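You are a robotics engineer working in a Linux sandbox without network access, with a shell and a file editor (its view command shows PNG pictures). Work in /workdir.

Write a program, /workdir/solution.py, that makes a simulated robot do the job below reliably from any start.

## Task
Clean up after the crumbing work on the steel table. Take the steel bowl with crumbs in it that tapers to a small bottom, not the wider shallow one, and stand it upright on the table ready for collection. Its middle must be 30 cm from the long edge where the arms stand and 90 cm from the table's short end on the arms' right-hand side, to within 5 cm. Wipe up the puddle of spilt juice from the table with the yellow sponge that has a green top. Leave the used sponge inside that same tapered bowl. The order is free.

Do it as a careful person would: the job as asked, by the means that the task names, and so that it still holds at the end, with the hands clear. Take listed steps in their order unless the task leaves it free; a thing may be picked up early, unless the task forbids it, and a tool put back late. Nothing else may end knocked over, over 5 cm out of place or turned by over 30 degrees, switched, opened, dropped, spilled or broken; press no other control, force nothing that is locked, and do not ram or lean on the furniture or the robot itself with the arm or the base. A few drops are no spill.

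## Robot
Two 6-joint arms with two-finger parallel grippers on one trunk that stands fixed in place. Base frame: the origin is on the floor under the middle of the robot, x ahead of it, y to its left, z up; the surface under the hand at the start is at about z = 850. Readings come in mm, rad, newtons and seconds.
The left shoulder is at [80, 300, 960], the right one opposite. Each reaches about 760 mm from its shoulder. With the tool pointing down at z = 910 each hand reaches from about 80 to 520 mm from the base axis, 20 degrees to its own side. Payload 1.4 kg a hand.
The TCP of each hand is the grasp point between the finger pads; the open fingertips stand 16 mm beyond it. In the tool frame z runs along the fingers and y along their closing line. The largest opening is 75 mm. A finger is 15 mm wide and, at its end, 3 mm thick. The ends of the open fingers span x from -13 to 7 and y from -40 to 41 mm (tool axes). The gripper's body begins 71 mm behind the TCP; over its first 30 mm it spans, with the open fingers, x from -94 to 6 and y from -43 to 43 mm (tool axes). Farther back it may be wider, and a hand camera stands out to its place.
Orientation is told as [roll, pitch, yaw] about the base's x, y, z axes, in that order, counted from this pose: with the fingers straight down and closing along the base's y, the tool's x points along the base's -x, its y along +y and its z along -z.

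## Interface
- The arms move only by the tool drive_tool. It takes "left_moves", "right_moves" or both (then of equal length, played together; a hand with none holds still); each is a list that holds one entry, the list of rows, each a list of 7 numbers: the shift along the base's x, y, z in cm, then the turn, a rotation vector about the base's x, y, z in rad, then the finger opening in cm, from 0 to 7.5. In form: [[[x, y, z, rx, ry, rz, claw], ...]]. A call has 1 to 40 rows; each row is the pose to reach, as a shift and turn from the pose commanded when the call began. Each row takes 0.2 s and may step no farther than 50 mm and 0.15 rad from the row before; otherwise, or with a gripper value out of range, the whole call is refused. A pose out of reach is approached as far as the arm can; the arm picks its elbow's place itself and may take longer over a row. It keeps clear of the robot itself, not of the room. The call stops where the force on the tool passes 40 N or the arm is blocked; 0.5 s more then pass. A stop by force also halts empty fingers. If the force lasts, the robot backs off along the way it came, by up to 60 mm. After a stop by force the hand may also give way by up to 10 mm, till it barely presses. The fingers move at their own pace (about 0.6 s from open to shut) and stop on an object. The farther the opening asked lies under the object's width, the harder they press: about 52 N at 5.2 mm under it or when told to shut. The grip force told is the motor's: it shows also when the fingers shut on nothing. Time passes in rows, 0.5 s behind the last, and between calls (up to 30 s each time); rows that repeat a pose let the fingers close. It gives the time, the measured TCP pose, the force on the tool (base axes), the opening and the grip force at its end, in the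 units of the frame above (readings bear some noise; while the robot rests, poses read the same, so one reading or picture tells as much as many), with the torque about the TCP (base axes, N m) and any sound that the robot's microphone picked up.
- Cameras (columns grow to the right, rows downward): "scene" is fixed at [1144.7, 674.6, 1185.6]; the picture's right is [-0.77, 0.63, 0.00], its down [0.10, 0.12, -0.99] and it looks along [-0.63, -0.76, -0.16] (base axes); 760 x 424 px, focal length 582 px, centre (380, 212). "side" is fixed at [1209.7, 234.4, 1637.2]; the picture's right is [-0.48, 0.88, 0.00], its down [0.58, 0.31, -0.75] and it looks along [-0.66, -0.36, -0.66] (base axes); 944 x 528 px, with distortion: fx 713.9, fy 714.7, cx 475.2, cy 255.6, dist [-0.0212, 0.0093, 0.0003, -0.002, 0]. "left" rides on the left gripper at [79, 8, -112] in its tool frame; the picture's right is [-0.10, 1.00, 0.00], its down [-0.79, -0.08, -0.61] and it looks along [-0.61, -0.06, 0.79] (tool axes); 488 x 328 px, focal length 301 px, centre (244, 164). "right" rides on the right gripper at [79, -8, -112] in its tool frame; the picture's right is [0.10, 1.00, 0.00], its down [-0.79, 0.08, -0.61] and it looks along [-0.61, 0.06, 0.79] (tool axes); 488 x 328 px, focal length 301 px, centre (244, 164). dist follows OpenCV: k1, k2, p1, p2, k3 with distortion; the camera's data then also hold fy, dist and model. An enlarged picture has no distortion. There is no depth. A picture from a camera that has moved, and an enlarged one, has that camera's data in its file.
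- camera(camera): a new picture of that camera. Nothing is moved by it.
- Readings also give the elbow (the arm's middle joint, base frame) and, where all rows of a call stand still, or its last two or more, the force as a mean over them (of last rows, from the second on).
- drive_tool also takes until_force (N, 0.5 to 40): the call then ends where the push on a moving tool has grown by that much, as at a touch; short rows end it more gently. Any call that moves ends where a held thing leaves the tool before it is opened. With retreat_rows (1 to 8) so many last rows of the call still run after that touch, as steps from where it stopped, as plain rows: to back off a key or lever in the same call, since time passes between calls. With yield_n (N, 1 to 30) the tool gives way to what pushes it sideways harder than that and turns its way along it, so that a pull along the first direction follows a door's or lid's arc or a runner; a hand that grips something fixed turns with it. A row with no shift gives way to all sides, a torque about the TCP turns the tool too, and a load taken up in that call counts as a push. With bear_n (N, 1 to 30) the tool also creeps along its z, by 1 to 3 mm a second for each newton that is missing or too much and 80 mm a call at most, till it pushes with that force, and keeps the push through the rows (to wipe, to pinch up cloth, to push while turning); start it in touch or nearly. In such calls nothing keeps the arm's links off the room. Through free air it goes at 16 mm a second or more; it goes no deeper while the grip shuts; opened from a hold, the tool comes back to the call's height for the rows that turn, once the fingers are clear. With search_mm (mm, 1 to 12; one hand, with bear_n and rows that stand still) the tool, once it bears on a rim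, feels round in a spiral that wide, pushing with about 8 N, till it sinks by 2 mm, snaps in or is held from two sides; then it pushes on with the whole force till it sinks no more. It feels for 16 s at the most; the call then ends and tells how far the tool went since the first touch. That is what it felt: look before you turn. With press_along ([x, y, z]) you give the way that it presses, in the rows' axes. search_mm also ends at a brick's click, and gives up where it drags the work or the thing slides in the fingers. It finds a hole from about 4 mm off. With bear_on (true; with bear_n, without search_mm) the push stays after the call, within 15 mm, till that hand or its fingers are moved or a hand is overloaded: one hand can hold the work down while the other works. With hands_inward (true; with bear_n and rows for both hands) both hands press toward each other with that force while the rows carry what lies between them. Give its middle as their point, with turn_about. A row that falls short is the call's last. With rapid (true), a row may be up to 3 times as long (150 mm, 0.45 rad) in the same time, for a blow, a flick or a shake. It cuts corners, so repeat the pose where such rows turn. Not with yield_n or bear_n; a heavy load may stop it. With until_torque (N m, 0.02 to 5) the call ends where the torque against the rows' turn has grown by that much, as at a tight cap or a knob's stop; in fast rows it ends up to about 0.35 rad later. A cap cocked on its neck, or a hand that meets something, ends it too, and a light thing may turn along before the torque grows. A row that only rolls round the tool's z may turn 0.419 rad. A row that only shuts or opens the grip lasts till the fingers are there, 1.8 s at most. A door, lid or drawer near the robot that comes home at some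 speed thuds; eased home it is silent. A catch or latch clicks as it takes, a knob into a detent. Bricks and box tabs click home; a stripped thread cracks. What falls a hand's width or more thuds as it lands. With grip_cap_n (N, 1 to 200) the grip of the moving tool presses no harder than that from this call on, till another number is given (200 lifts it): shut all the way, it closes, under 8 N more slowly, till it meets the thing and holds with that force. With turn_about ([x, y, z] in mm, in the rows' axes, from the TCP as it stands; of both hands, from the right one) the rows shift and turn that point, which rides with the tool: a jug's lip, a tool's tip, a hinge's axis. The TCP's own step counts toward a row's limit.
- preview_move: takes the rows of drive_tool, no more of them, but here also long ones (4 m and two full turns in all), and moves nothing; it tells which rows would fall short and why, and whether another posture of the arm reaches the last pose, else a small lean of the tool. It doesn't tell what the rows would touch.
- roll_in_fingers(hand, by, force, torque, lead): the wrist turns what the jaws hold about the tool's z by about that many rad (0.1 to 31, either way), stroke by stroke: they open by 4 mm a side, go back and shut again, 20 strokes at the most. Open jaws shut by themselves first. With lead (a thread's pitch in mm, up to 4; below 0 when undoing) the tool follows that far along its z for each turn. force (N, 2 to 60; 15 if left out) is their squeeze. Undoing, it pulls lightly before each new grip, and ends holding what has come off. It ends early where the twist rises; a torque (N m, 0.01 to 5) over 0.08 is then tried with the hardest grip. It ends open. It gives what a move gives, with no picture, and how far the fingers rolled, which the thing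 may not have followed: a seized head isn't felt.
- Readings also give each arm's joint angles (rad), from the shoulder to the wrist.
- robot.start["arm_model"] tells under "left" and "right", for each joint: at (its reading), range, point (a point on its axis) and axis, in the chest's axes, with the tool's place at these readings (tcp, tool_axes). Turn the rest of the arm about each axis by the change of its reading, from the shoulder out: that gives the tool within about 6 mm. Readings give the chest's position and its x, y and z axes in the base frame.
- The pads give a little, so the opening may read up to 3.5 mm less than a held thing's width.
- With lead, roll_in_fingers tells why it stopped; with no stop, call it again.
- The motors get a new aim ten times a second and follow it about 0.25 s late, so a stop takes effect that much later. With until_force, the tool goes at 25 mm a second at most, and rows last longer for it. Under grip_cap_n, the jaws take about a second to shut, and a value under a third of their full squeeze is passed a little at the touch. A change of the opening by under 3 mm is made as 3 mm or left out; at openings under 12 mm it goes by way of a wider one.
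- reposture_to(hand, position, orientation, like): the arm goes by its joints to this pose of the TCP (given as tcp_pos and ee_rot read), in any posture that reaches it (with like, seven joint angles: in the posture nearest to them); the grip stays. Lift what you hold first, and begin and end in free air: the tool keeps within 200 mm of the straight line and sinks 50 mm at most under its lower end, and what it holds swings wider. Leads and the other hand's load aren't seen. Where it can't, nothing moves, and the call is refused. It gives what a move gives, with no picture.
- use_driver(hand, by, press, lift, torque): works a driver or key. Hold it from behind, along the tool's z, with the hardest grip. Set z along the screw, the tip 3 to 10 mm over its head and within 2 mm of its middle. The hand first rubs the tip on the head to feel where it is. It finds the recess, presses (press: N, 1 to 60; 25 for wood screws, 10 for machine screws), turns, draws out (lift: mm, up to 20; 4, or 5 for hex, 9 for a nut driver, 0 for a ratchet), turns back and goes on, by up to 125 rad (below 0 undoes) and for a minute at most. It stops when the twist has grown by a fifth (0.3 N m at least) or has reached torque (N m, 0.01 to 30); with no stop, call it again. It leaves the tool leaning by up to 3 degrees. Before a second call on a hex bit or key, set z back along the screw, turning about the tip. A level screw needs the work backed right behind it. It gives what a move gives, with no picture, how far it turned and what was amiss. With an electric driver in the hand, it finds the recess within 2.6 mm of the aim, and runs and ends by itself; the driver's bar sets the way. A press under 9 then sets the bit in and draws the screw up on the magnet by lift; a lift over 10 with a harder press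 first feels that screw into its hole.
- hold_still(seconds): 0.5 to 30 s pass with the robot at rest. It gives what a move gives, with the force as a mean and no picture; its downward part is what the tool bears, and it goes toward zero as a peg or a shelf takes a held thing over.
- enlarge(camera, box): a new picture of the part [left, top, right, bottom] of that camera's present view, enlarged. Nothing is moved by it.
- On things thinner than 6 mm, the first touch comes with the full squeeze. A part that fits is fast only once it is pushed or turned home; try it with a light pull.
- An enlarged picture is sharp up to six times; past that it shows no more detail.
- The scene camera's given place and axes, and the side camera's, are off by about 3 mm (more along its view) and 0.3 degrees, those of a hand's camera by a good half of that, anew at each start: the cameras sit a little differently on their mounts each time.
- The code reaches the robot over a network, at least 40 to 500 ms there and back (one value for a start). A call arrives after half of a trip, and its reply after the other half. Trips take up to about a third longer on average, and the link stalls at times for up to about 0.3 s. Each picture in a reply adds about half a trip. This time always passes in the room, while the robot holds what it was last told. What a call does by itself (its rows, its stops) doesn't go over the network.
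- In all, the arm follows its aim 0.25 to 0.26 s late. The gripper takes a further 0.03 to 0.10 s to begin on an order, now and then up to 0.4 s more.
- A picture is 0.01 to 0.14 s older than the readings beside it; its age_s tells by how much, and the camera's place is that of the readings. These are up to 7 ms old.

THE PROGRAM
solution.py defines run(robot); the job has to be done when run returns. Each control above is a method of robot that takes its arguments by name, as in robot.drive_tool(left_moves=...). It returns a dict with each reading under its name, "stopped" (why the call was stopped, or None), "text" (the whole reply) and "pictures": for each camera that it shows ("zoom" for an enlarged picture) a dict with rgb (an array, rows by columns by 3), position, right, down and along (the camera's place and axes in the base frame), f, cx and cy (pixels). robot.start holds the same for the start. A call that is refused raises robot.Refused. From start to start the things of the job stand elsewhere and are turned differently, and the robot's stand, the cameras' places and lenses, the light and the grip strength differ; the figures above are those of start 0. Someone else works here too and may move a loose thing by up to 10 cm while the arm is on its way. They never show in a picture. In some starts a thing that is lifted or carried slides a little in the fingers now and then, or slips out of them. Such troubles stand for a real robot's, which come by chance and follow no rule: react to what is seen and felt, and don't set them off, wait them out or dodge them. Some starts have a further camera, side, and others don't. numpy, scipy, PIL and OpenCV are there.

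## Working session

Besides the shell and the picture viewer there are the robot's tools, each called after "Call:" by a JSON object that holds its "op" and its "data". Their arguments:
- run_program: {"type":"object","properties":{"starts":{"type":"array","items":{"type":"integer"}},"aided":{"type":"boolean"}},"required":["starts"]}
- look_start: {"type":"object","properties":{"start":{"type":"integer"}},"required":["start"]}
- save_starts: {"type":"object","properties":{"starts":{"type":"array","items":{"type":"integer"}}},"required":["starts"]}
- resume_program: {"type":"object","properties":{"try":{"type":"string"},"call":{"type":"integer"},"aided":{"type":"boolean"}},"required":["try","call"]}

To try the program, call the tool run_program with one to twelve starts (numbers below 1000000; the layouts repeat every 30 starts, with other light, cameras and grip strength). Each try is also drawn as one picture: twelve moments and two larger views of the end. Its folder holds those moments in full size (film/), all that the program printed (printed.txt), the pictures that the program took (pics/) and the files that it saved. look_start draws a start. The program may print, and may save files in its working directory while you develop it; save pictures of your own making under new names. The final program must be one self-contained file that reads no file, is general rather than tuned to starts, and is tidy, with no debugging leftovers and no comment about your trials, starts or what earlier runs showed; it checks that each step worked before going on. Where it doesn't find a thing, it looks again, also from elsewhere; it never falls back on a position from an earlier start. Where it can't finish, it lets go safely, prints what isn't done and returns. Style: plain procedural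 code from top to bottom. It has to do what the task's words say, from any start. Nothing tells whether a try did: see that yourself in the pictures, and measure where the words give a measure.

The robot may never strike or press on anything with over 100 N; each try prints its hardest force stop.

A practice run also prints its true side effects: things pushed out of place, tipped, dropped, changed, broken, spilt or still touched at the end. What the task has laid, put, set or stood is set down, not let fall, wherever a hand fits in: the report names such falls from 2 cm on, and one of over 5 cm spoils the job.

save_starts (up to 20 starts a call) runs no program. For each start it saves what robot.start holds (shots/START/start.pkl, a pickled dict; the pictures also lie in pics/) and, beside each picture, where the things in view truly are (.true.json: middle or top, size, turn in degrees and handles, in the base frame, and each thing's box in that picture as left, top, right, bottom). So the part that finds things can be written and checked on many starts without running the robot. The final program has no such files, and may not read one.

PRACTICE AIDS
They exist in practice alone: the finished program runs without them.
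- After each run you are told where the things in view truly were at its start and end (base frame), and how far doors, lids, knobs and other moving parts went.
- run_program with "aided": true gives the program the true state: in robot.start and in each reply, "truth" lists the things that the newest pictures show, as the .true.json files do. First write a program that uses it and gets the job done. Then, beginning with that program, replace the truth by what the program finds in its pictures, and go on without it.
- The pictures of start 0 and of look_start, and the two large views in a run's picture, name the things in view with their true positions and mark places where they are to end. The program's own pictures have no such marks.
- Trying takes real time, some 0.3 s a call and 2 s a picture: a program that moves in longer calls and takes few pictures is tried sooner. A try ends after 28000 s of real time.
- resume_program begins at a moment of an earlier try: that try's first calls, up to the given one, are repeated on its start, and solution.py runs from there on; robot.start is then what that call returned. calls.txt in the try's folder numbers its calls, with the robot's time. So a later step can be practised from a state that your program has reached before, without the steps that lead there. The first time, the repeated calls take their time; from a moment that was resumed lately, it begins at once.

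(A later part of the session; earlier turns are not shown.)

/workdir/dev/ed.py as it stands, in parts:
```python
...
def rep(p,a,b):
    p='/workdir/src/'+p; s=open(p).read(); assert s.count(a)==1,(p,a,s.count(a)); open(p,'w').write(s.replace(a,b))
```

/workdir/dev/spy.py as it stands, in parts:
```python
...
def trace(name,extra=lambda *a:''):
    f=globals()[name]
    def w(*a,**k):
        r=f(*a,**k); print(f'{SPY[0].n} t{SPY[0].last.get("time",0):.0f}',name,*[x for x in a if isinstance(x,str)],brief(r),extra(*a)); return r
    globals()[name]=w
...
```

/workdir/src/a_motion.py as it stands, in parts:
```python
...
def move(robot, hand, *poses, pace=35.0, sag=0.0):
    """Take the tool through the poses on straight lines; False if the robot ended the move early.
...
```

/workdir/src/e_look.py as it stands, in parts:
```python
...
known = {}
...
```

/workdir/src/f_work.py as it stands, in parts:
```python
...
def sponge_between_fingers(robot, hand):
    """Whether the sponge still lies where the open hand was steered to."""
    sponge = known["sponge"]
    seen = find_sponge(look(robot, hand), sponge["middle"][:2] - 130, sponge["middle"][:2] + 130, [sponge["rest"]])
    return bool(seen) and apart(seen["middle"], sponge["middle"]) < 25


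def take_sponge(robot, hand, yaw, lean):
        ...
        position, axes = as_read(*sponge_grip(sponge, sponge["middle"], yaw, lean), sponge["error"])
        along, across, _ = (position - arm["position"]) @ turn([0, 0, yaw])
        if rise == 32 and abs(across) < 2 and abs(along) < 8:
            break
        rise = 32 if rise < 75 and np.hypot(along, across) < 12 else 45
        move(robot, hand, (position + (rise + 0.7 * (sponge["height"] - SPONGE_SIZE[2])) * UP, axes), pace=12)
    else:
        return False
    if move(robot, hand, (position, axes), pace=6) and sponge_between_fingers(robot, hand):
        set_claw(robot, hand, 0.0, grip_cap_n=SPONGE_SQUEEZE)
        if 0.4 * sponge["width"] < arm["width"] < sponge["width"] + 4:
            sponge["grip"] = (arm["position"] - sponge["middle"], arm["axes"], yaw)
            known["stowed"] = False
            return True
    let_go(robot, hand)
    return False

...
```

```bash
cd /workdir; cat dev/build.sh dev/spy.py dev/half.py dev/tr.sh dev/ed.py dev/data.py; dev/tr.sh 012 'measure|fit_corner|stand_bowl|find_edge' | cut -c1-260 | head -80
```

```text
#!/bin/bash
cd /workdir; (cat src/[a-z]_*.py dev/spy.py; echo "HIDE=${1:-True}"; [ -n "$2" ] && cat $2) > solution.py; python -c "import solution"


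# ---- development wrapper ----
import pickle as _pk, time as _tm, sys as _sy
LOG=[]; TRUTH={}; MOVES=[]
np.set_printoptions(precision=1,suppress=True,linewidth=200)
def where():
    f=_sy._getframe(2); n=[]
    while f:
        if f.f_code.co_name not in ('g','w','run','job','<module>','look','look_closely','<listcomp>','send','_run') and f.f_globals is globals(): n.append(f.f_code.co_name)
        f=f.f_back
    return '<'.join(n[:3])
class Spy:
    def __init__(s,r,hide=False):
        s._r=r; s.Refused=r.Refused; s.start=dict(r.start); s.last=dict(r.start); s.n=0
        if hide and 'pictures' in r.start: s.start['pictures']={k:v for k,v in r.start['pictures'].items() if k!='side'}
        if r.start.get('pictures'): LOG.append(('start',dict(r.start)))
        s._t(r.start)
    def _t(s,r):
        for t in r.get('truth') or []: TRUTH[t['name'].split()[0]]=t
    def __getattr__(s,n):
        f=getattr(s._r,n)
        def g(**k):
            r=f(**k); s.last.update(r); s._t(r); s.n+=1
            if r.get('pictures'): LOG.append((where(),dict(s.last,truth=list(TRUTH.values()),call=(n,k),n=s.n)))
            if 'time' in r and 'left_tcp_pos' in r:
                h='left' if 'left_moves' in k or k.get('hand')=='left' else 'right'
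                MOVES.append(f"{s.n} t{r['time']:.1f} {where()} {h} {np.array(r[h+'_tcp_pos'])} rot{np.degrees(r[h+'_ee_rot'])} F{np.array(r[h+'_contact_force'])} w{r[h+'_width']} g{r[h+'_gripper_force']}")
            extra=[l for l in r['text'].split('\n') if not l.startswith(('left_','right_','chest','time','taken','stops so far')) and 'joints allow' not in l and 'f, cx' not in l]
            if r['stopped'] or extra: print('   !',s.n,n,where(),r['stopped'],str(extra)[:200])
            return r
        return g
def savelog():
    for t,s in LOG:
        for p in s['pictures'].values():
            for k in [k for k in p if k not in ('rgb','position','right','down','along','f','cx','cy','fy','dist','age_s')]: del p[k]
    _pk.dump(LOG,open('log.pkl','wb'))
def T(n): return np.array(TRUTH[n]['centre']) if n in TRUTH else np.zeros(3)
def brief(x):
    if isinstance(x,dict): return '{'+' '.join(f'{k}={brief(np.r_[v[2],np.degrees(v[3:5])] if k=="error" else np.degrees(v) if k in("yaw","lean") else v)}' for k,v in x.items() if k not in('grip','width','height'))+'}'
    if isinstance(x,np.ndarray): return str(x[:2] if x.shape==(3,) and x[2]==850 else x) if x.ndim<2 else f'{len(x)}pts@{x.mean(0)[:2] if len(x) else 0}'
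    if isinstance(x,(float,np.floating)): return f'{x:.2f}'
    if isinstance(x,(tuple,list)): return '('+','.join(brief(v) for v in x)+')'
    return str(x)
def trace(name,extra=lambda *a:''):
    f=globals()[name]
    def w(*a,**k):
        r=f(*a,**k); print(f'{SPY[0].n} t{SPY[0].last.get("time",0):.0f}',name,*[x for x in a if isinstance(x,str)],brief(r),extra(*a)); return r
    globals()[name]=w
SPY=[]
def tb(*a): return f"true {T('tapered')[:2]} tilt {TRUTH.get('tapered',{}).get('tilt')}" if TRUTH else ''
def ts(*a): return f"true {T('sponge')}" if TRUTH else ''
def kb(*n): return ' '.join(f'{k}={brief(known.get(k))}' for k in n)
def traces():
    trace('measure_table',lambda *a: kb('edge','goal')+(f" true {T('large')[:2]-(311,170)+(300,900)}" if TRUTH else ''))
    for n in ('locate_bowl','face_bowl'): trace(n,lambda *a: kb('bowl','stowed')+' '+tb())
    for n in ('locate_sponge','take_sponge'): trace(n,lambda *a: kb('sponge')+' '+ts())
    trace('locate_shallow_bowl',lambda *a: kb('shallow')+(f" true {T('large')[:2]}" if TRUTH else ''))
    trace('wet_points',lambda *a: 'true %s'%(T('large')[:2]-(311,170)+(197,652))); trace('bowl_shift',tb); trace('sponge_between_fingers')
    for n in ('locate_puddle',): trace(n,lambda *a: kb('juice') if len(known['juice']) else 'dry')
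    for n in ('choose_spot','wipe','hand_over','set_sponge_at'): trace(n)
    trace('bear_along',lambda r,h,p: f"miss {arms[h]['position']-p[-1][0]} sag {np.degrees(arms[h]['sag'])} w{arms[h]['width']}")
_run=run
def run(robot):
    import io,contextlib
    robot=Spy(robot,HIDE); SPY.append(robot); traces(); t0=_tm.process_time(); out=io.StringIO()
    try:
        with contextlib.redirect_stdout(out): _run(robot)
    finally:
        savelog(); open('moves.txt','w').write('\n'.join(MOVES)); open('trace.txt','w').write(out.getvalue())
        print(out.getvalue().split('\n')[-2],f'cpu {_tm.process_time()-t0:.0f}s stops',out.getvalue().count('   !'))

_wipe=wipe; _n=[0]
def wipe(robot,hand):
    _n[0]+=1
    if _n[0]==1:
        j=known['juice']; y=(j@turn([0,0,bearing(hand,j.mean(0))]))[:,1]; known['juice']=j[y>y.max()-25]
    return _wipe(robot,hand)
#!/bin/bash
# compact traces: dev/tr.sh RUN [grep pattern]
for d in $(ls -d /workdir/runs/$1_start* | sort -t t -k3 -n); do echo "== ${d##*/}"; grep -E "${2:-.}" $d/trace.txt | sed -E 's/\{middle=/{/; s/ +/ /g; s/ tilt 0//; s/ lean=48.00//; s/ rest=0.00//; s/stowed=/s=/; s/watched=/w=/; s/error=/e=/; s/match=/m=/' | cut -c1-220; done
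def sub(p,a,b,new):
    p='/workdir/src/'+p; s=open(p).read(); i=s.index(a); j=s.index(b,i) if b else len(s); open(p,'w').write(s[:i]+new+s[j:])
def rep(p,a,b):
    p='/workdir/src/'+p; s=open(p).read(); assert s.count(a)==1,(p,a,s.count(a)); open(p,'w').write(s.replace(a,b))
import pickle,glob,re,sys,numpy as np
sys.path.insert(0,'/workdir/dev')
from sheet import sheet
def logs(pats=('006','007')):
    for pat in pats:
        for d in sorted(glob.glob(f'/workdir/runs/{pat}_start*'),key=lambda d:int(d.split('start')[-1])):
            try: L=pickle.load(open(d+'/log.pkl','rb'))
            except FileNotFoundError: continue
            yield int(d.split('start')[-1]),L
def truth(s): return {t['name'].split()[0]:t for t in s['truth']}
def pic(s): return list(s['pictures'].values())[0]
def get(L,tag): return [s for t,s in L if t==tag]
def table(L):
    b=truth(L[0][1])['large']['centre']; return b[0]-311,b[1]-170
def bright(im,g=1.4): return np.clip(im*g,0,255).astype(np.uint8)
import types,time,cv2
def load(*parts):
    m=types.ModuleType('sol'); exec(compile(''.join(open(p).read() for p in sorted(glob.glob('/workdir/src/[a-z]_*.py')) if not parts or p.split('/')[-1][0] in parts),'sol','exec'),m.__dict__); return m
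def view_of(m,s,cam=None):
    for h,y in (("left",300),("right",-300)): m.arms.setdefault(h,{"offsets":np.zeros(6),"home":(np.array([400.,y,890]),m.TOOL_DOWN)})
    m.note(s); cam=cam or list(s['pictures'])[0]
    hand=cam if cam in('left','right') else None
    if cam=='zoom' and s['call'][1]['camera'] in ('left','right'): hand=s['call'][1]['camera']
    return m.make_view(s['pictures'][cam],hand)
def dots(im,px,c=(255,0,0),k=1):
    for u,v in np.reshape(px,(-1,2)):
        if 0<=u*k<im.shape[1] and 0<=v*k<im.shape[0]: cv2.circle(im,(int((u+.5)*k),int((v+.5)*k)),1,c,-1)
np.set_printoptions(precision=1,suppress=True,linewidth=200)
def calibrate(m,L):
    m.arms.clear(); view_of(m,L[0][1],'left')
    for a in m.arms.values(): a['home']=(a['position'],a['axes'])
    E,R=table(L); ed=[]; ends=[]
    for tag,s in L:
        if tag.startswith('measure_table') or tag in ('park','scene','corner1','corner2'):
            v=view_of(m,s); y=v['pivot'][1]
            if not v['hand']: ed.append(m.find_edge(v,0,480,170,(-600,550)))
            elif y>-500: ed.append(m.find_edge(v,0,480,170,y+np.array([-200,200])))
            else: ends.append(m.find_edge(v,1,y+150,y-300,(E+10,E+420)))
    ed=m.agreeing(ed); ends=m.agreeing(ends)
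    ed+=[m.find_edge(e[0],0,E+70,E-70,m.edge_place(e)+np.array([20,300])) for e in ends]
    return m.fit_corner(ends+[e for e in ed if e])
== 012_start0
13 t15 measure_table None edge=375.75 goal=[672.1 150.6] true [680. 150.]
== 012_start4
13 t14 measure_table None edge=326.38 goal=[630.2 93.4] true [630. 100.]
== 012_start11
13 t19 measure_table None edge=330.53 goal=[629.7 147.5] true [630. 150.]
== 012_start19
15 t17 measure_table None edge=327.59 goal=[628.1 85.2] true [630. 100.]
```

```bash
cd /workdir; dev/tr.sh 012 . | awk '/012_start19/,0' | cut -c1-200; cat dev/t_cal6.py
```

```text
== 012_start19
15 t17 measure_table None edge=327.59 goal=[628.1 85.2] true [630. 100.]
18 t20 locate_bowl True bowl=[ 652.4 -224. ] s=False true [ 651. -230.]
20 t20 locate_shallow_bowl None shallow=[ 642.8 -623.2] true [ 641. -630.]
23 t31 locate_puddle None juice=1510pts@[ 532.4 -145.3]
25 t31 locate_sponge True sponge={[ 400.8 -162.8] yaw=-723.15 e=[ 0.1 -0.1 0. ] m=0.93} true [ 404. -160. 866.]
25 t31 choose_spot right [ 467.6 -430. ] 
28 t38 face_bowl right {[ 651. -234.2] e=[-16.8 -2.9 3.6] m=0.39 w=[ 649.6 -226.6]} bowl=[ 650.3 -230.4] s=False true [ 651. -230.]
36 t50 bear_along right True miss [ 0.5 -1. 1.7] sag [ 0. -0.6 -0.6 -3.6 0.4 0.8] w10.9
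42 t57 face_bowl right {[ 469.8 -433.7] e=[-16.2 1. 4.5] m=0.36 w=[ 468.8 -428. ]} bowl=[ 469.3 -430.9] s=False true [ 470. -425.]
44 t64 wet_points right 1369pts@[ 529.4 -143.9] true [ 527. -148.]
44 t64 choose_spot right [ 469.3 -430.9] 
52 t73 sponge_between_fingers right True 
53 t77 take_sponge right True sponge={[ 401.6 -158.4] yaw=-723.83 e=[-10.7 -4.6 2. ] m=0.98} true [ 405. -160. 866.]
54 t77 bowl_shift [0. 0. 0.] true [ 470. -425.]
56 t81 set_sponge_at right True 
59 t94 wipe right True 
60 t94 bowl_shift [0. 0. 0.] true [ 470. -425.]
62 t99 bowl_shift [0. 0. 0.] true [ 470. -425.]
67 t108 wet_points right 294pts@[ 539.8 -171.4] true [ 527. -148.]
70 t114 face_bowl right {[ 467.1 -431.9] e=[-19.3 0.2 4.5] m=0.42 w=[ 468.4 -427.4]} bowl=[ 467.7 -429.6] s=True true [ 470. -425.]
70 t114 choose_spot right [ 467.7 -429.6] 
73 t116 face_bowl right {[ 468.6 -434.2] e=[-16.5 0.8 4.7] m=0.40 w=[ 469.4 -423.3]} bowl=[ 469. -428.8] s=True true [ 470. -425.]
75 t123 wet_points right 272pts@[ 540.1 -170.2] true [ 527. -148.]
75 t123 choose_spot right [ 469. -428.8] 
83 t137 sponge_between_fingers right False 
85 t140 take_sponge right False sponge={[ 471. -421.9] yaw=-18.78 e=[-12.8 -0.8 4.1] m=0.90} true [ 472. -419. 868.]
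85 t140 choose_spot right [ 469. -428.8] 
88 t145 face_bowl right {[ 468. -434.4] e=[-17. 0.7 4.6] m=0.41 w=[ 468.5 -428.3]} bowl=[ 468.3 -431.4] s=True true [ 470. -425.]
90 t152 wet_points right 270pts@[ 540.2 -171.3] true [ 527. -148.]
90 t152 choose_spot right [ 468.3 -431.4] 
98 t166 sponge_between_fingers right False 
100 t169 take_sponge right False sponge={[ 471.8 -420.8] yaw=-18.60 e=[-12.5 -0.5 4. ] m=0.90} true [ 472. -419. 868.]
100 t169 choose_spot right [ 468.3 -431.4] 
103 t174 face_bowl right {[ 468.2 -434. ] e=[-16.9 0.7 4.7] m=0.41 w=[ 468.4 -426.9]} bowl=[ 468.3 -430.4] s=True true [ 470. -425.]
105 t181 wet_points right 280pts@[ 540. -170.6] true [ 527. -148.]
105 t181 choose_spot right [ 468.3 -430.4] 
113 t195 sponge_between_fingers right False 
115 t199 take_sponge right False sponge={[ 471.4 -422.2] yaw=-18.94 e=[-13. -0.6 3.9] m=0.89} true [ 472. -419. 868.]
115 t199 choose_spot right [ 468.3 -430.4] 
118 t204 face_bowl right {[ 467.8 -434. ] e=[-17.3 0.5 4.6] m=0.40 w=[ 468.1 -427.8]} bowl=[ 468. -430.9] s=True true [ 470. -425.]
120 t210 wet_points right 300pts@[ 539.4 -171.5] true [ 527. -148.]
120 t210 choose_spot right [ 468. -430.9] 
128 t225 sponge_between_fingers right False 
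130 t228 take_sponge right False sponge={[ 471.7 -421.7] yaw=-18.94 e=[-12.8 -0.7 4.1] m=0.87} true [ 472. -419. 868.]
130 t228 choose_spot right [ 468. -430.9] 
133 t233 face_bowl right {[ 467.7 -433.5] e=[-17.5 0.6 4.6] m=0.40 w=[ 468. -428.]} bowl=[ 467.8 -430.7] s=True true [ 470. -425.]
135 t240 wet_points right 271pts@[ 540.4 -172.7] true [ 527. -148.]
135 t240 choose_spot right [ 467.8 -430.7] 
143 t254 sponge_between_fingers right False 
145 t258 take_sponge right False sponge={[ 471.8 -422.1] yaw=-18.86 e=[-12. -0.5 4.2] m=0.90} true [ 472. -419. 868.]
145 t258 choose_spot right [ 467.8 -430.7] 
148 t263 face_bowl right {[ 467.6 -433.2] e=[-17.7 0.6 4.5] m=0.40 w=[ 468.2 -427.8]} bowl=[ 467.9 -430.5] s=True true [ 470. -425.]
150 t270 wet_points right 277pts@[ 539.5 -170.9] true [ 527. -148.]
150 t270 choose_spot right [ 467.9 -430.5] 
158 t285 sponge_between_fingers right False 
160 t289 take_sponge right False sponge={[ 471.6 -422.1] yaw=-18.72 e=[-13. -0.6 4. ] m=0.88} true [ 472. -419. 868.]
160 t289 choose_spot right [ 467.9 -430.5] 
163 t294 face_bowl right {[ 467.7 -433.1] e=[-17.5 0.4 4.7] m=0.40 w=[ 468.2 -427.6]} bowl=[ 467.9 -430.3] s=True true [ 470. -425.]
165 t300 wet_points right 272pts@[ 539.5 -170. ] true [ 527. -148.]
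165 t300 choose_spot right [ 467.9 -430.3] 
173 t313 sponge_between_fingers right False 
175 t317 take_sponge right False sponge={[ 471.6 -420.7] yaw=-18.87 e=[-13.4 -0.5 4. ] m=0.90} true [ 472. -419. 868.]
178 t321 face_bowl right {[ 468.4 -433.8] e=[-16.7 0.7 4.7] m=0.41 w=[ 468. -428.]} bowl=[ 468.2 -430.9] s=True true [ 470. -425.]
189 t339 bear_along right True miss [1. 0.7 1.1] sag [ 0. -1.1 -1.1 -4.9 1. 0. ] w11.2
195 t346 face_bowl right {[635.1 72.6] e=[-21. -5.1 2.7] m=0.49 w=[640.8 71.7]} bowl=[638. 72.1] s=True true [639. 69.]
197 t352 bowl_shift [0. 0. 0.] true [639. 69.]
Not done: wiping up the puddle
from data import *
import os
from scipy import optimize
m=load(); np.set_printoptions(precision=1,suppress=True,linewidth=250)
if not os.path.exists('/tmp/cal5.pkl'):
    D=[]
    for st,L in logs(['010']):
        E,R=table(L); ed=[]
        for tag,s in L:
            if tag.startswith('measure_table'):
                v=view_of(m,s); y=v['pivot'][1]
                if not v['hand']: ed.append(m.find_edge(v,0,480,170,(-600,550)))
                elif y>-500: ed.append(m.find_edge(v,0,480,170,y+np.array([-200,200])))
                else:
                    e=m.find_edge(v,1,y+150,y-300,(E+10,E+420))
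                    if e: ed+=[e,m.find_edge(v,0,E+70,E-70,m.edge_place(e)+np.array([20,300]))]
        s=[s for t,s in L if t.startswith('face_bowl') and 'right' in s['pictures']][0]; v=view_of(m,s); t=np.array(truth(s)['tapered']['centre'])
        D.append((st,E,R,[e for e in ed if e],(v,t,m.fit_rim(v,t,40))))
    for st,E,R,ed,fixed,bw in pickle.load(open('/tmp/cal.pkl','rb')): D.append((st,E,R,[e for e in ed+fixed if e],bw[1]))
    for d in D:
        for e in d[3]: e[0].pop('edges',0)
    pickle.dump(D,open('/tmp/cal5.pkl','wb'))
D=pickle.load(open('/tmp/cal5.pkl','rb'))
for pr,home,hs in eval(sys.argv[1]):
  C=[]
  for st,E,R,ed,(bv,bt,bf) in D:
    views=list({id(e[0]):e[0] for e in ed}.values())
    def f(y):
        g=[y[2:3]/0.02,y[3:]]; off=dict(zip(m.ARM_BASE,y[3:15].reshape(2,6)*pr))
        H={h:m.joint_error({'hand':h,'pivot':np.array([home[0],m.ARM_BASE[h][1],home[1]]),'axes':m.tool_axes(0,home[2])},off[h])*[1,1,1,0,0,0]*hs for h in off}; f.H=H
        for v,e in zip(views,y[15:].reshape(-1,6)): v['error']=e*m.FIXED_SLACK+(m.joint_error(v,off[v['hand']])-H[v['hand']] if v['hand'] else 0)
        for v,axis,px in ed:
            n=np.cross(np.array([*y[:2],850])-m.eye(v),m.heading(y[2]+(1-axis)*np.pi/2)); r=m.unproject(v,px,850)-m.eye(v)
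            g.append(v['f']*(r@n)/np.linalg.norm(r,axis=1)/np.linalg.norm(n)/1.0)
        return np.concatenate(g)
    r=optimize.least_squares(f,np.r_[E,R,0,np.zeros(12+6*len(views))],loss='soft_l1',f_scale=2,x_scale='jac')
    e=m.joint_error(bv,r.x[9:15]*pr)-f.H['right']; seen=bv['pivot']+m.turn([0,0,-e[5]])@(bt-bv['pivot']-e[:3])
    C.append(np.r_[r.x[:2]+(m.turn([0,0,r.x[2]])@[300,900,0])[:2]-(E+300,R+900),e[2]-bf['error'][2],np.degrees(e[3:5]-bf['error'][3:5]),(seen-bf['middle'])[:2],r.cost])
  C=np.array(C); print(pr,home,hs,'\n x',C[:,0].round().astype(int),'\n y',C[:,1].round().astype(int),'\n mean',C.mean(0),'std',C.std(0))
```

```bash
cd /workdir/dev; cat v_tag.py; python v_tag.py 4 400 1.2 'sponge_between' 012
```

```text
from data import *
# python v_tag.py cols width gain tagpattern runs...
cols,w,g,pat=int(sys.argv[1]),int(sys.argv[2]),float(sys.argv[3]),sys.argv[4]
ims=[];lab=[]
for st,L in logs(sys.argv[5:]):
    for t,s in L:
        if re.search(pat,t+':'+list(s['pictures'])[0]): ims.append(bright(pic(s)['rgb'],g)); lab.append(f"{st} #{s.get('n')} {t[:28]}")
sheet(ims,cols,w,'/workdir/view/a.png',lab)
```

View /workdir/view/a.png

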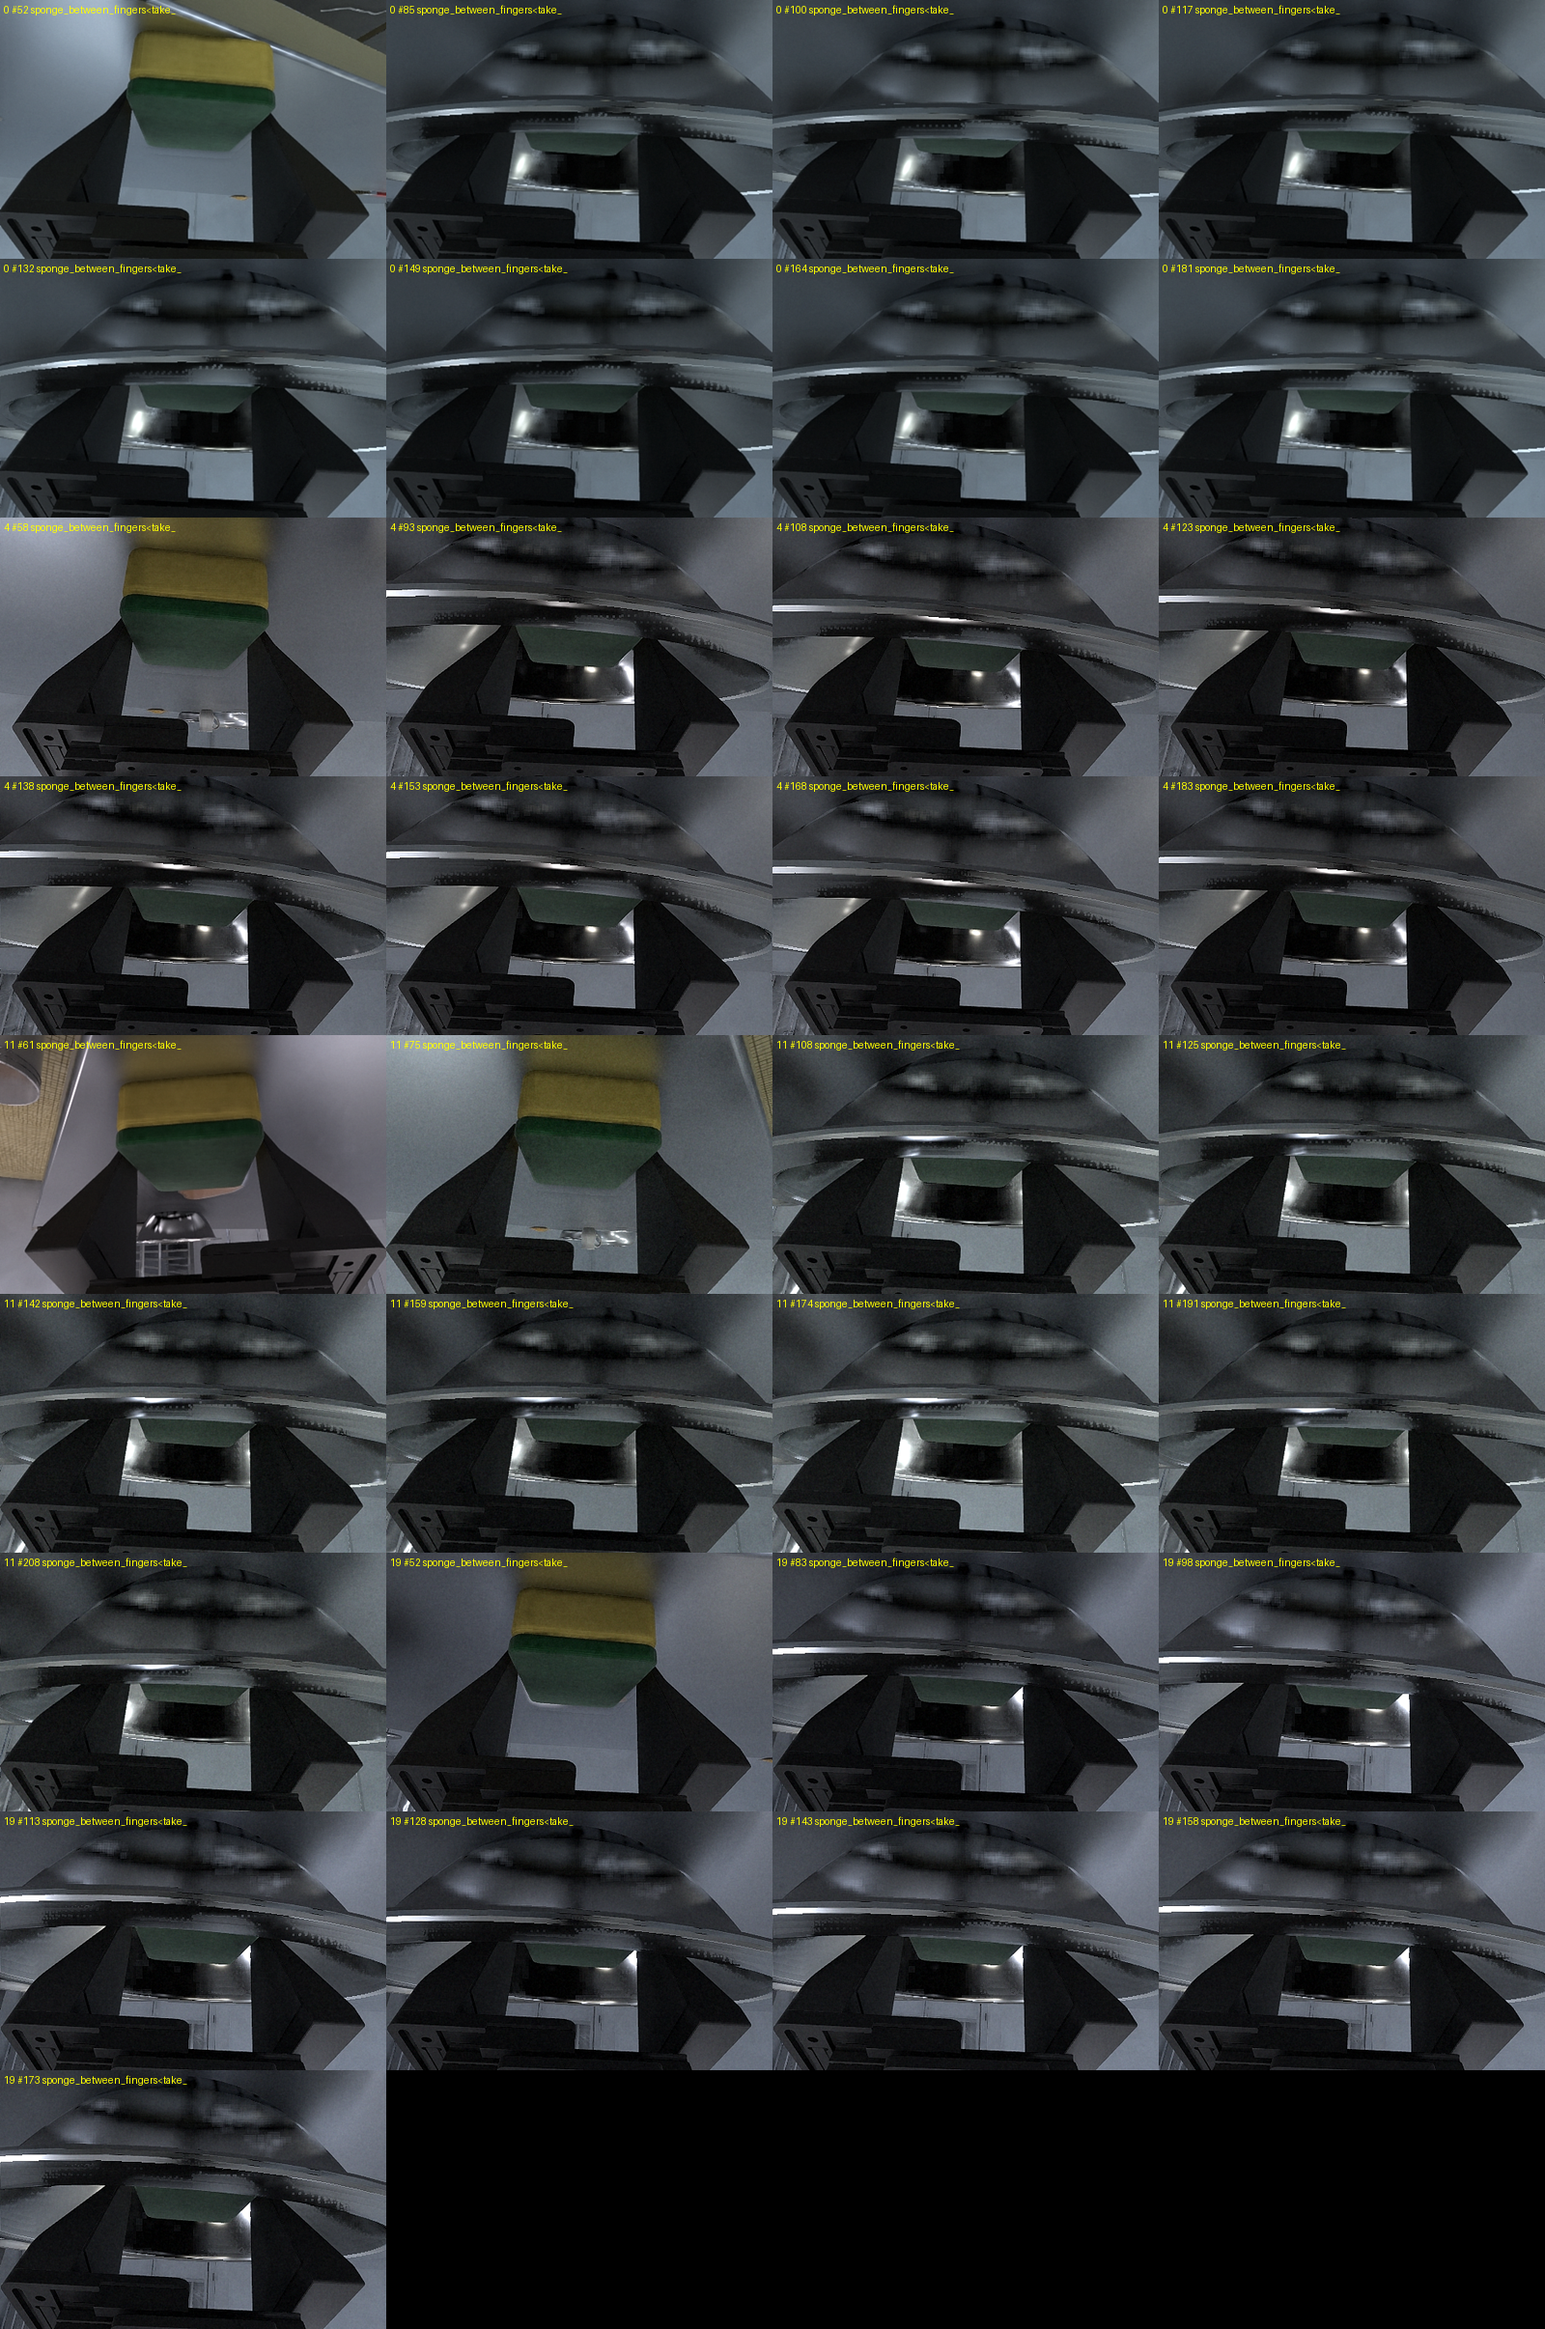

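```bash
cd /workdir/dev; python - <<'E'
from ed import *
rep('f_work.py','''    if move(robot, hand, (position, axes), pace=6) and sponge_between_fingers(robot, hand):''','''    if move(robot, hand, (position, axes), pace=6) and (known["stowed"] or sponge_between_fingers(robot, hand)):''')
E
cat > t_place.py <<'E'
import glob,re,sys,numpy as np
np.set_printoptions(precision=1,suppress=True,linewidth=200)
def vec(s): return np.array([float(x) for x in s.split()])[:2]
R=[]
for pat in sys.argv[1:]:
  for d in sorted(glob.glob(f'/workdir/runs/{pat}_start*'),key=lambda d:int(d.split('start')[-1])):
    L=open(d+'/trace.txt').read().split('\n'); goal=None; last=None; tgt=None; out=[]
    for i,l in enumerate(L):
        if 'measure_table' in l: goal=vec(re.search(r'goal=\[(.*?)\]',l)[1]); tg=vec(re.search(r'true \[(.*?)\]',l)[1])
        if 'face_bowl' in l and 'middle' in l:
            k=vec(re.search(r'bowl=\[(.*?)\]',l)[1]); t=vec(re.search(r'true \[(.*?)\]',l)[1]); f=vec(re.search(r'middle=\[(.*?)\]',l)[1])
            if 'bear_along' in L[i-1] and 'True' in L[i-1] and np.linalg.norm(k-goal)<60:
                h=L[i-1].split()[3]; b=np.array([60,300 if h=='left' else -300]); r=(t-b)/np.linalg.norm(t-b); M=np.array([r,[-r[1],r[0]]])
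                print(d.split('/')[-1],h,'from',last[0],'true-known0',last[1]-last[0],'true-fit0',last[1]-last[2],'| true-goal rad/tan',M@(t-goal),'known-true',k-t,'goal err',goal-tg,'final',np.linalg.norm(t-tg).round())
                R.append(M@(t-goal))
            last=(k,t,f)
print(np.mean(R,0),np.std(R,0))
E
python t_place.py 009 010 011 012
```

```text
009_start0 right from [ 489.6 -412.1] true-known0 [-2.6 -7.9] true-fit0 [ -2.6 -21.2] | true-goal rad/tan [-3.1 -1.1] known-true [-1.5  0.1] goal err [-10.2  15.8] final 18.0
009_start2 right from [657.2  31.4] true-known0 [-1.2 -0.4] true-fit0 [-0.5 -0.6] | true-goal rad/tan [-2.2 -0.8] known-true [0.6 1.2] goal err [0.2 2. ] final 1.0
009_start3 right from [ 607.1 -325.7] true-known0 [-1.1 -1.3] true-fit0 [ 2.1 -6.4] | true-goal rad/tan [-0.4  2. ] known-true [3.9 3.9] goal err [-2.5  1.7] final 5.0
010_start4 right from [ 589.9 -384.6] true-known0 [1.1 5.6] true-fit0 [0.6 4.6] | true-goal rad/tan [ -3.6 -15.1] known-true [3.4 5.2] goal err [-11.5  -3.5] final 19.0
010_start5 right from [ 613.7 -264.5] true-known0 [-2.7 -3.5] true-fit0 [-0.6 -2.6] | true-goal rad/tan [-1.7 -4.4] known-true [5.4 0. ] goal err [2.2 6.3] final 4.0
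010_start6 right from [ 611.7 -307. ] true-known0 [ 3.3 -2. ] true-fit0 [-0.7 -1.7] | true-goal rad/tan [-0.1 -5.8] known-true [-0.2  6.3] goal err [1.3 1.5] final 6.0
010_start7 right from [ 614.8 -310. ] true-known0 [ 0.2 -2. ] true-fit0 [0.9 2.3] | true-goal rad/tan [ -7.3 -13.1] known-true [-2.2  6.1] goal err [-11.    2.7] final 14.0
010_start8 right from [ 456.7 -432.5] true-known0 [7.3 8.5] true-fit0 [ 4.6 13.8] | true-goal rad/tan [  6.3 -14.1] known-true [-2.3 -0.6] goal err [-14.1  -6.8] final 15.0
010_start9 right from [ 593.5 -330.6] true-known0 [-1.5 -0.4] true-fit0 [3.2 0.1] | true-goal rad/tan [-1.6  1.1] known-true [4.4 1.6] goal err [-0.1 -8.9] final 9.0
010_start10 right from [ 615.1 -329.8] true-known0 [-6.1  2.8] true-fit0 [-1.5  5.9] | true-goal rad/tan [-3.1  4.6] known-true [10.2 -1.7] goal err [ 2.3 -3.7] final 4.0
010_start11 right from [ 614.3 -319.6] true-known0 [ 2.7 -2.4] true-fit0 [ 0.2 -4.9] | true-goal rad/tan [ 8.2 10.2] known-true [ 2.6 -9.3] goal err [ 9.9 -2.1] final 15.0
011_start12 left from [ 617.7 -279.5] true-known0 [-7.7 -0.5] true-fit0 [-14.6   0.2] | true-goal rad/tan [  0.6 -10.4] known-true [2.6 0.2] goal err [ 0.4 -1.7] final 12.0
011_start13 right from [ 521.7 -429. ] true-known0 [-4.7 -3. ] true-fit0 [-1.3  0.1] | true-goal rad/tan [-6.1  0.4] known-true [4.9 0.5] goal err [-2.7 -1. ] final 9.0
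011_start14 right from [ 622.9 -213.7] true-known0 [-0.9 -1.3] true-fit0 [-2.7 -0.6] | true-goal rad/tan [-1.4 -1.3] known-true [3.4 1.8] goal err [ 3.3 -2.1] final 5.0
011_start15 right from [ 609.1 -281.5] true-known0 [-1.1  6.5] true-fit0 [-2.2  7.4] | true-goal rad/tan [ 0.9 -3. ] known-true [ 3.9 -1.7] goal err [ 0.4 -3.3] final 6.0
011_start16 right from [ 607.4 -331. ] true-known0 [-9.4  2. ] true-fit0 [-0.1  4.5] | true-goal rad/tan [-9.9 -2.6] known-true [13.8 -2.9] goal err [ 3.2 -3.9] final 12.0
011_start17 right from [ 619.3 -308.6] true-known0 [-2.3 -1.4] true-fit0 [ 0.3 -0.5] | true-goal rad/tan [-7.2 -8.8] known-true [1.9 2.4] goal err [-4.2 -1.7] final 14.0
011_start18 right from [ 603.8 -376.5] true-known0 [  0.2 -13.5] true-fit0 [  2.6 -26.2] | true-goal rad/tan [9.4 5.4] known-true [ 4.4 -2.6] goal err [-1.4  5.1] final 15.0
011_start19 right from [ 468.2 -439.8] true-known0 [ 0.8 12.8] true-fit0 [-0.6 23. ] | true-goal rad/tan [-12.2 -18.4] known-true [4.6 5.8] goal err [-2.9 -6.9] final 29.0
011_start19 right from [631.6  76.8] true-known0 [-4.6 -5.8] true-fit0 [-6.4 -5.7] | true-goal rad/tan [-4.9 -8.9] known-true [13.4  3.9] goal err [-2.9 -6.9] final 17.0
011_start19 right from [641.4  86.9] true-known0 [-13.4  -3.9] true-fit0 [-24.1  -0.9] | true-goal rad/tan [ -1.2 -16.1] known-true [3.4 2. ] goal err [-2.9 -6.9] final 22.0
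011_start19 right from [638.4  81. ] true-known0 [-3.4 -2. ] true-fit0 [-8.7 -4.6] | true-goal rad/tan [-2.7 -9.2] known-true [6.1 4.9] goal err [-2.9 -6.9] final 16.0
012_start0 right from [ 514.7 -401.3] true-known0 [-1.7  2.3] true-fit0 [-1.5 -1. ] | true-goal rad/tan [-11.4   6.6] known-true [2.3 0.2] goal err [-7.9  0.6] final 21.0
012_start4 right from [ 608.5 -377.7] true-known0 [2.5 4.7] true-fit0 [2.7 2.9] | true-goal rad/tan [-2.1 -9.9] known-true [1.1 1.5] goal err [ 0.2 -6.6] final 16.0
012_start11 right from [ 606.3 -334.6] true-known0 [0.7 1.6] true-fit0 [-4.2  3. ] | true-goal rad/tan [ 5.1 10.6] known-true [ 4.7 -3.2] goal err [-0.3 -2.5] final 9.0
012_start19 right from [ 468.2 -430.9] true-known0 [1.8 5.9] true-fit0 [1.6 8.8] | true-goal rad/tan [  0.5 -19.5] known-true [-1.   3.1] goal err [ -1.9 -14.8] final 32.0
[-2.  -4.7] [5.3 8.4]
```

```bash
cd /workdir; dev/build.sh True dev/half.py
```

```text
(no output)
```

Call:
{"op": "run_program", "data": {"starts": [49,30,38], "aided": true}}

```text
start 49: the program ran to its end; ended at 238 s after 139 calls; force stops 0; side effects: none; picture: runs/013_start49/film.png
truly, at the start (base frame, mm): tapered steel bowl middle [651.0, -230.0, 880.0], turned -30.0 degrees; steel table top [930.0, 50.0, 850.0], turned -90.0 degrees; sponge middle [404.0, -160.0, 866.0]; large shallow steel bowl middle [641.0, -630.0, 875.0], turned -90.0 degrees; wiping rag middle [400.0, -720.0, 855.0], its own corners [[365.0, -792.0, 852.0], [336.0, -774.0, 851.0], [331.0, -749.0, 860.0], [409.0, -797.0, 851.0]], 30% lying open
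truly, at the end (base frame, mm): tapered steel bowl middle [623.0, 84.0, 880.0], turned -10.0 degrees; steel table top [930.0, 50.0, 850.0], turned -90.0 degrees; sponge middle [629.0, 77.0, 868.0]; wiping rag middle [400.0, -720.0, 855.0], its own corners [[365.0, -792.0, 852.0], [336.0, -774.0, 851.0], [331.0, -749.0, 860.0], [409.0, -797.0, 851.0]], 30% lying open; large shallow steel bowl middle [641.0, -630.0, 875.0], turned -90.0 degrees
The job is done. cpu 37s stops 0

start 30: the program ran to its end; ended at 236 s after 123 calls; force stops 0; side effects: none; picture: runs/013_start30/film.png
truly, at the start (base frame, mm): tapered steel bowl middle [721.0, -169.0, 880.0], turned -132.0 degrees; steel table top [980.0, 100.0, 850.0], turned -90.0 degrees; sponge middle [431.0, 92.0, 866.0]; wiping rag middle [450.0, -670.0, 855.0], its own corners [[415.0, -742.0, 852.0], [386.0, -724.0, 851.0], [381.0, -699.0, 860.0], [459.0, -747.0, 851.0]], 30% lying open; large shallow steel bowl middle [691.0, -580.0, 875.0], turned -90.0 degrees
truly, at the end (base frame, mm): tapered steel bowl middle [662.0, 150.0, 880.0], turned -111.0 degrees; steel table top [980.0, 100.0, 850.0], turned -90.0 degrees; sponge middle [661.0, 155.0, 868.0]; wiping rag middle [450.0, -670.0, 855.0], its own corners [[415.0, -742.0, 852.0], [386.0, -724.0, 851.0], [381.0, -699.0, 860.0], [459.0, -747.0, 851.0]], 30% lying open
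The job is done. cpu 31s stops 0

start 38: the program ran to its end; ended at 249 s after 134 calls; force stops 0; side effects: none; picture: runs/013_start38/film.png
truly, at the start (base frame, mm): tapered steel bowl middle [653.0, -232.0, 880.0], turned 151.0 degrees; steel table top [930.0, 50.0, 850.0], turned -90.0 degrees; sponge middle [402.0, 29.0, 866.0]; large shallow steel bowl middle [641.0, -630.0, 875.0], turned -90.0 degrees; wiping rag middle [400.0, -720.0, 855.0], its own corners [[365.0, -792.0, 852.0], [336.0, -774.0, 851.0], [331.0, -749.0, 860.0], [409.0, -797.0, 851.0]], 30% lying open
truly, at the end (base frame, mm): tapered steel bowl middle [626.0, 81.0, 880.0], turned 177.0 degrees; steel table top [930.0, 50.0, 850.0], turned -90.0 degrees; sponge middle [627.0, 75.0, 868.0]; wiping rag middle [400.0, -720.0, 855.0], its own corners [[365.0, -792.0, 852.0], [336.0, -774.0, 851.0], [331.0, -749.0, 860.0], [409.0, -797.0, 851.0]], 30% lying open; large shallow steel bowl middle [641.0, -630.0, 875.0], turned -90.0 degrees
The job is done. cpu 36s stops 0
```

```bash
cd /workdir; dev/tr.sh 013 'measure|take|wipe|wet|!' ; cd dev; python v_tag.py 4 400 1.2 'wet_points' 013
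```

```text
== 013_start30
13 t16 measure_table None edge=376.47 goal=[673.8 152. ] true [680. 150.]
45 t72 wet_points right 1406pts@[ 578.2 -102.5] true [577. -98.]
54 t89 take_sponge right True sponge={[444.1 89.2] yaw=19.92 e=[ 9. 2.8 -4.1] m=0.98} true [433. 90. 867.]
60 t108 wipe right True 
68 t124 wet_points right 482pts@[ 592.3 -129.5] true [577. -98.]
76 t140 wet_points right 487pts@[ 591.9 -129.1] true [577. -98.]
84 t154 take_sponge right True sponge={[ 525.3 -413.9] yaw=-9.91 e=[ 8. -1.1 -4.8] m=0.90} true [ 519. -410. 869.]
90 t178 wipe right True 
98 t194 wet_points right 0pts@0 true [577. -98.]
== 013_start38
15 t19 measure_table None edge=325.33 goal=[624.9 91.1] true [630. 100.]
56 t88 wet_points right 1379pts@[ 526.4 -149.8] true [ 527. -148.]
65 t105 take_sponge right True sponge={[402.2 27.7] yaw=-382.29 e=[-2.9 -4. 0.3] m=0.98} true [401. 26. 867.]
71 t124 wipe right True 
79 t140 wet_points right 389pts@[ 535.6 -178.1] true [ 527. -148.]
87 t156 wet_points right 342pts@[ 534.1 -176.4] true [ 527. -148.]
97 t176 take_sponge right True sponge={[ 584.6 -387. ] yaw=-11.02 e=[-7.8 -1.2 2.2] m=0.87} true [ 583. -387. 869.]
103 t194 wipe right True 
111 t209 wet_points right 0pts@0 true [ 527. -148.]
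== 013_start49
15 t18 measure_table None edge=327.67 goal=[628.4 91.8] true [630. 100.]
45 t69 wet_points right 1354pts@[ 528.3 -143.6] true [ 527. -148.]
54 t84 take_sponge right True sponge={[ 406.4 -158.1] yaw=-3.65 e=[-9.1 -4.7 1.9] m=0.98} true [ 405. -160. 866.]
60 t101 wipe right True 
68 t116 wet_points right 315pts@[ 538. -172.6] true [ 527. -148.]
76 t131 wet_points right 291pts@[ 537. -171.4] true [ 527. -148.]
84 t147 take_sponge right True sponge={[ 470.1 -415.5] yaw=-18.35 e=[-10.7 -1.1 4. ] m=0.90} true [ 466. -414. 869.]
90 t165 wipe right True 
98 t179 wet_points right 0pts@0 true [ 527. -148.]
```

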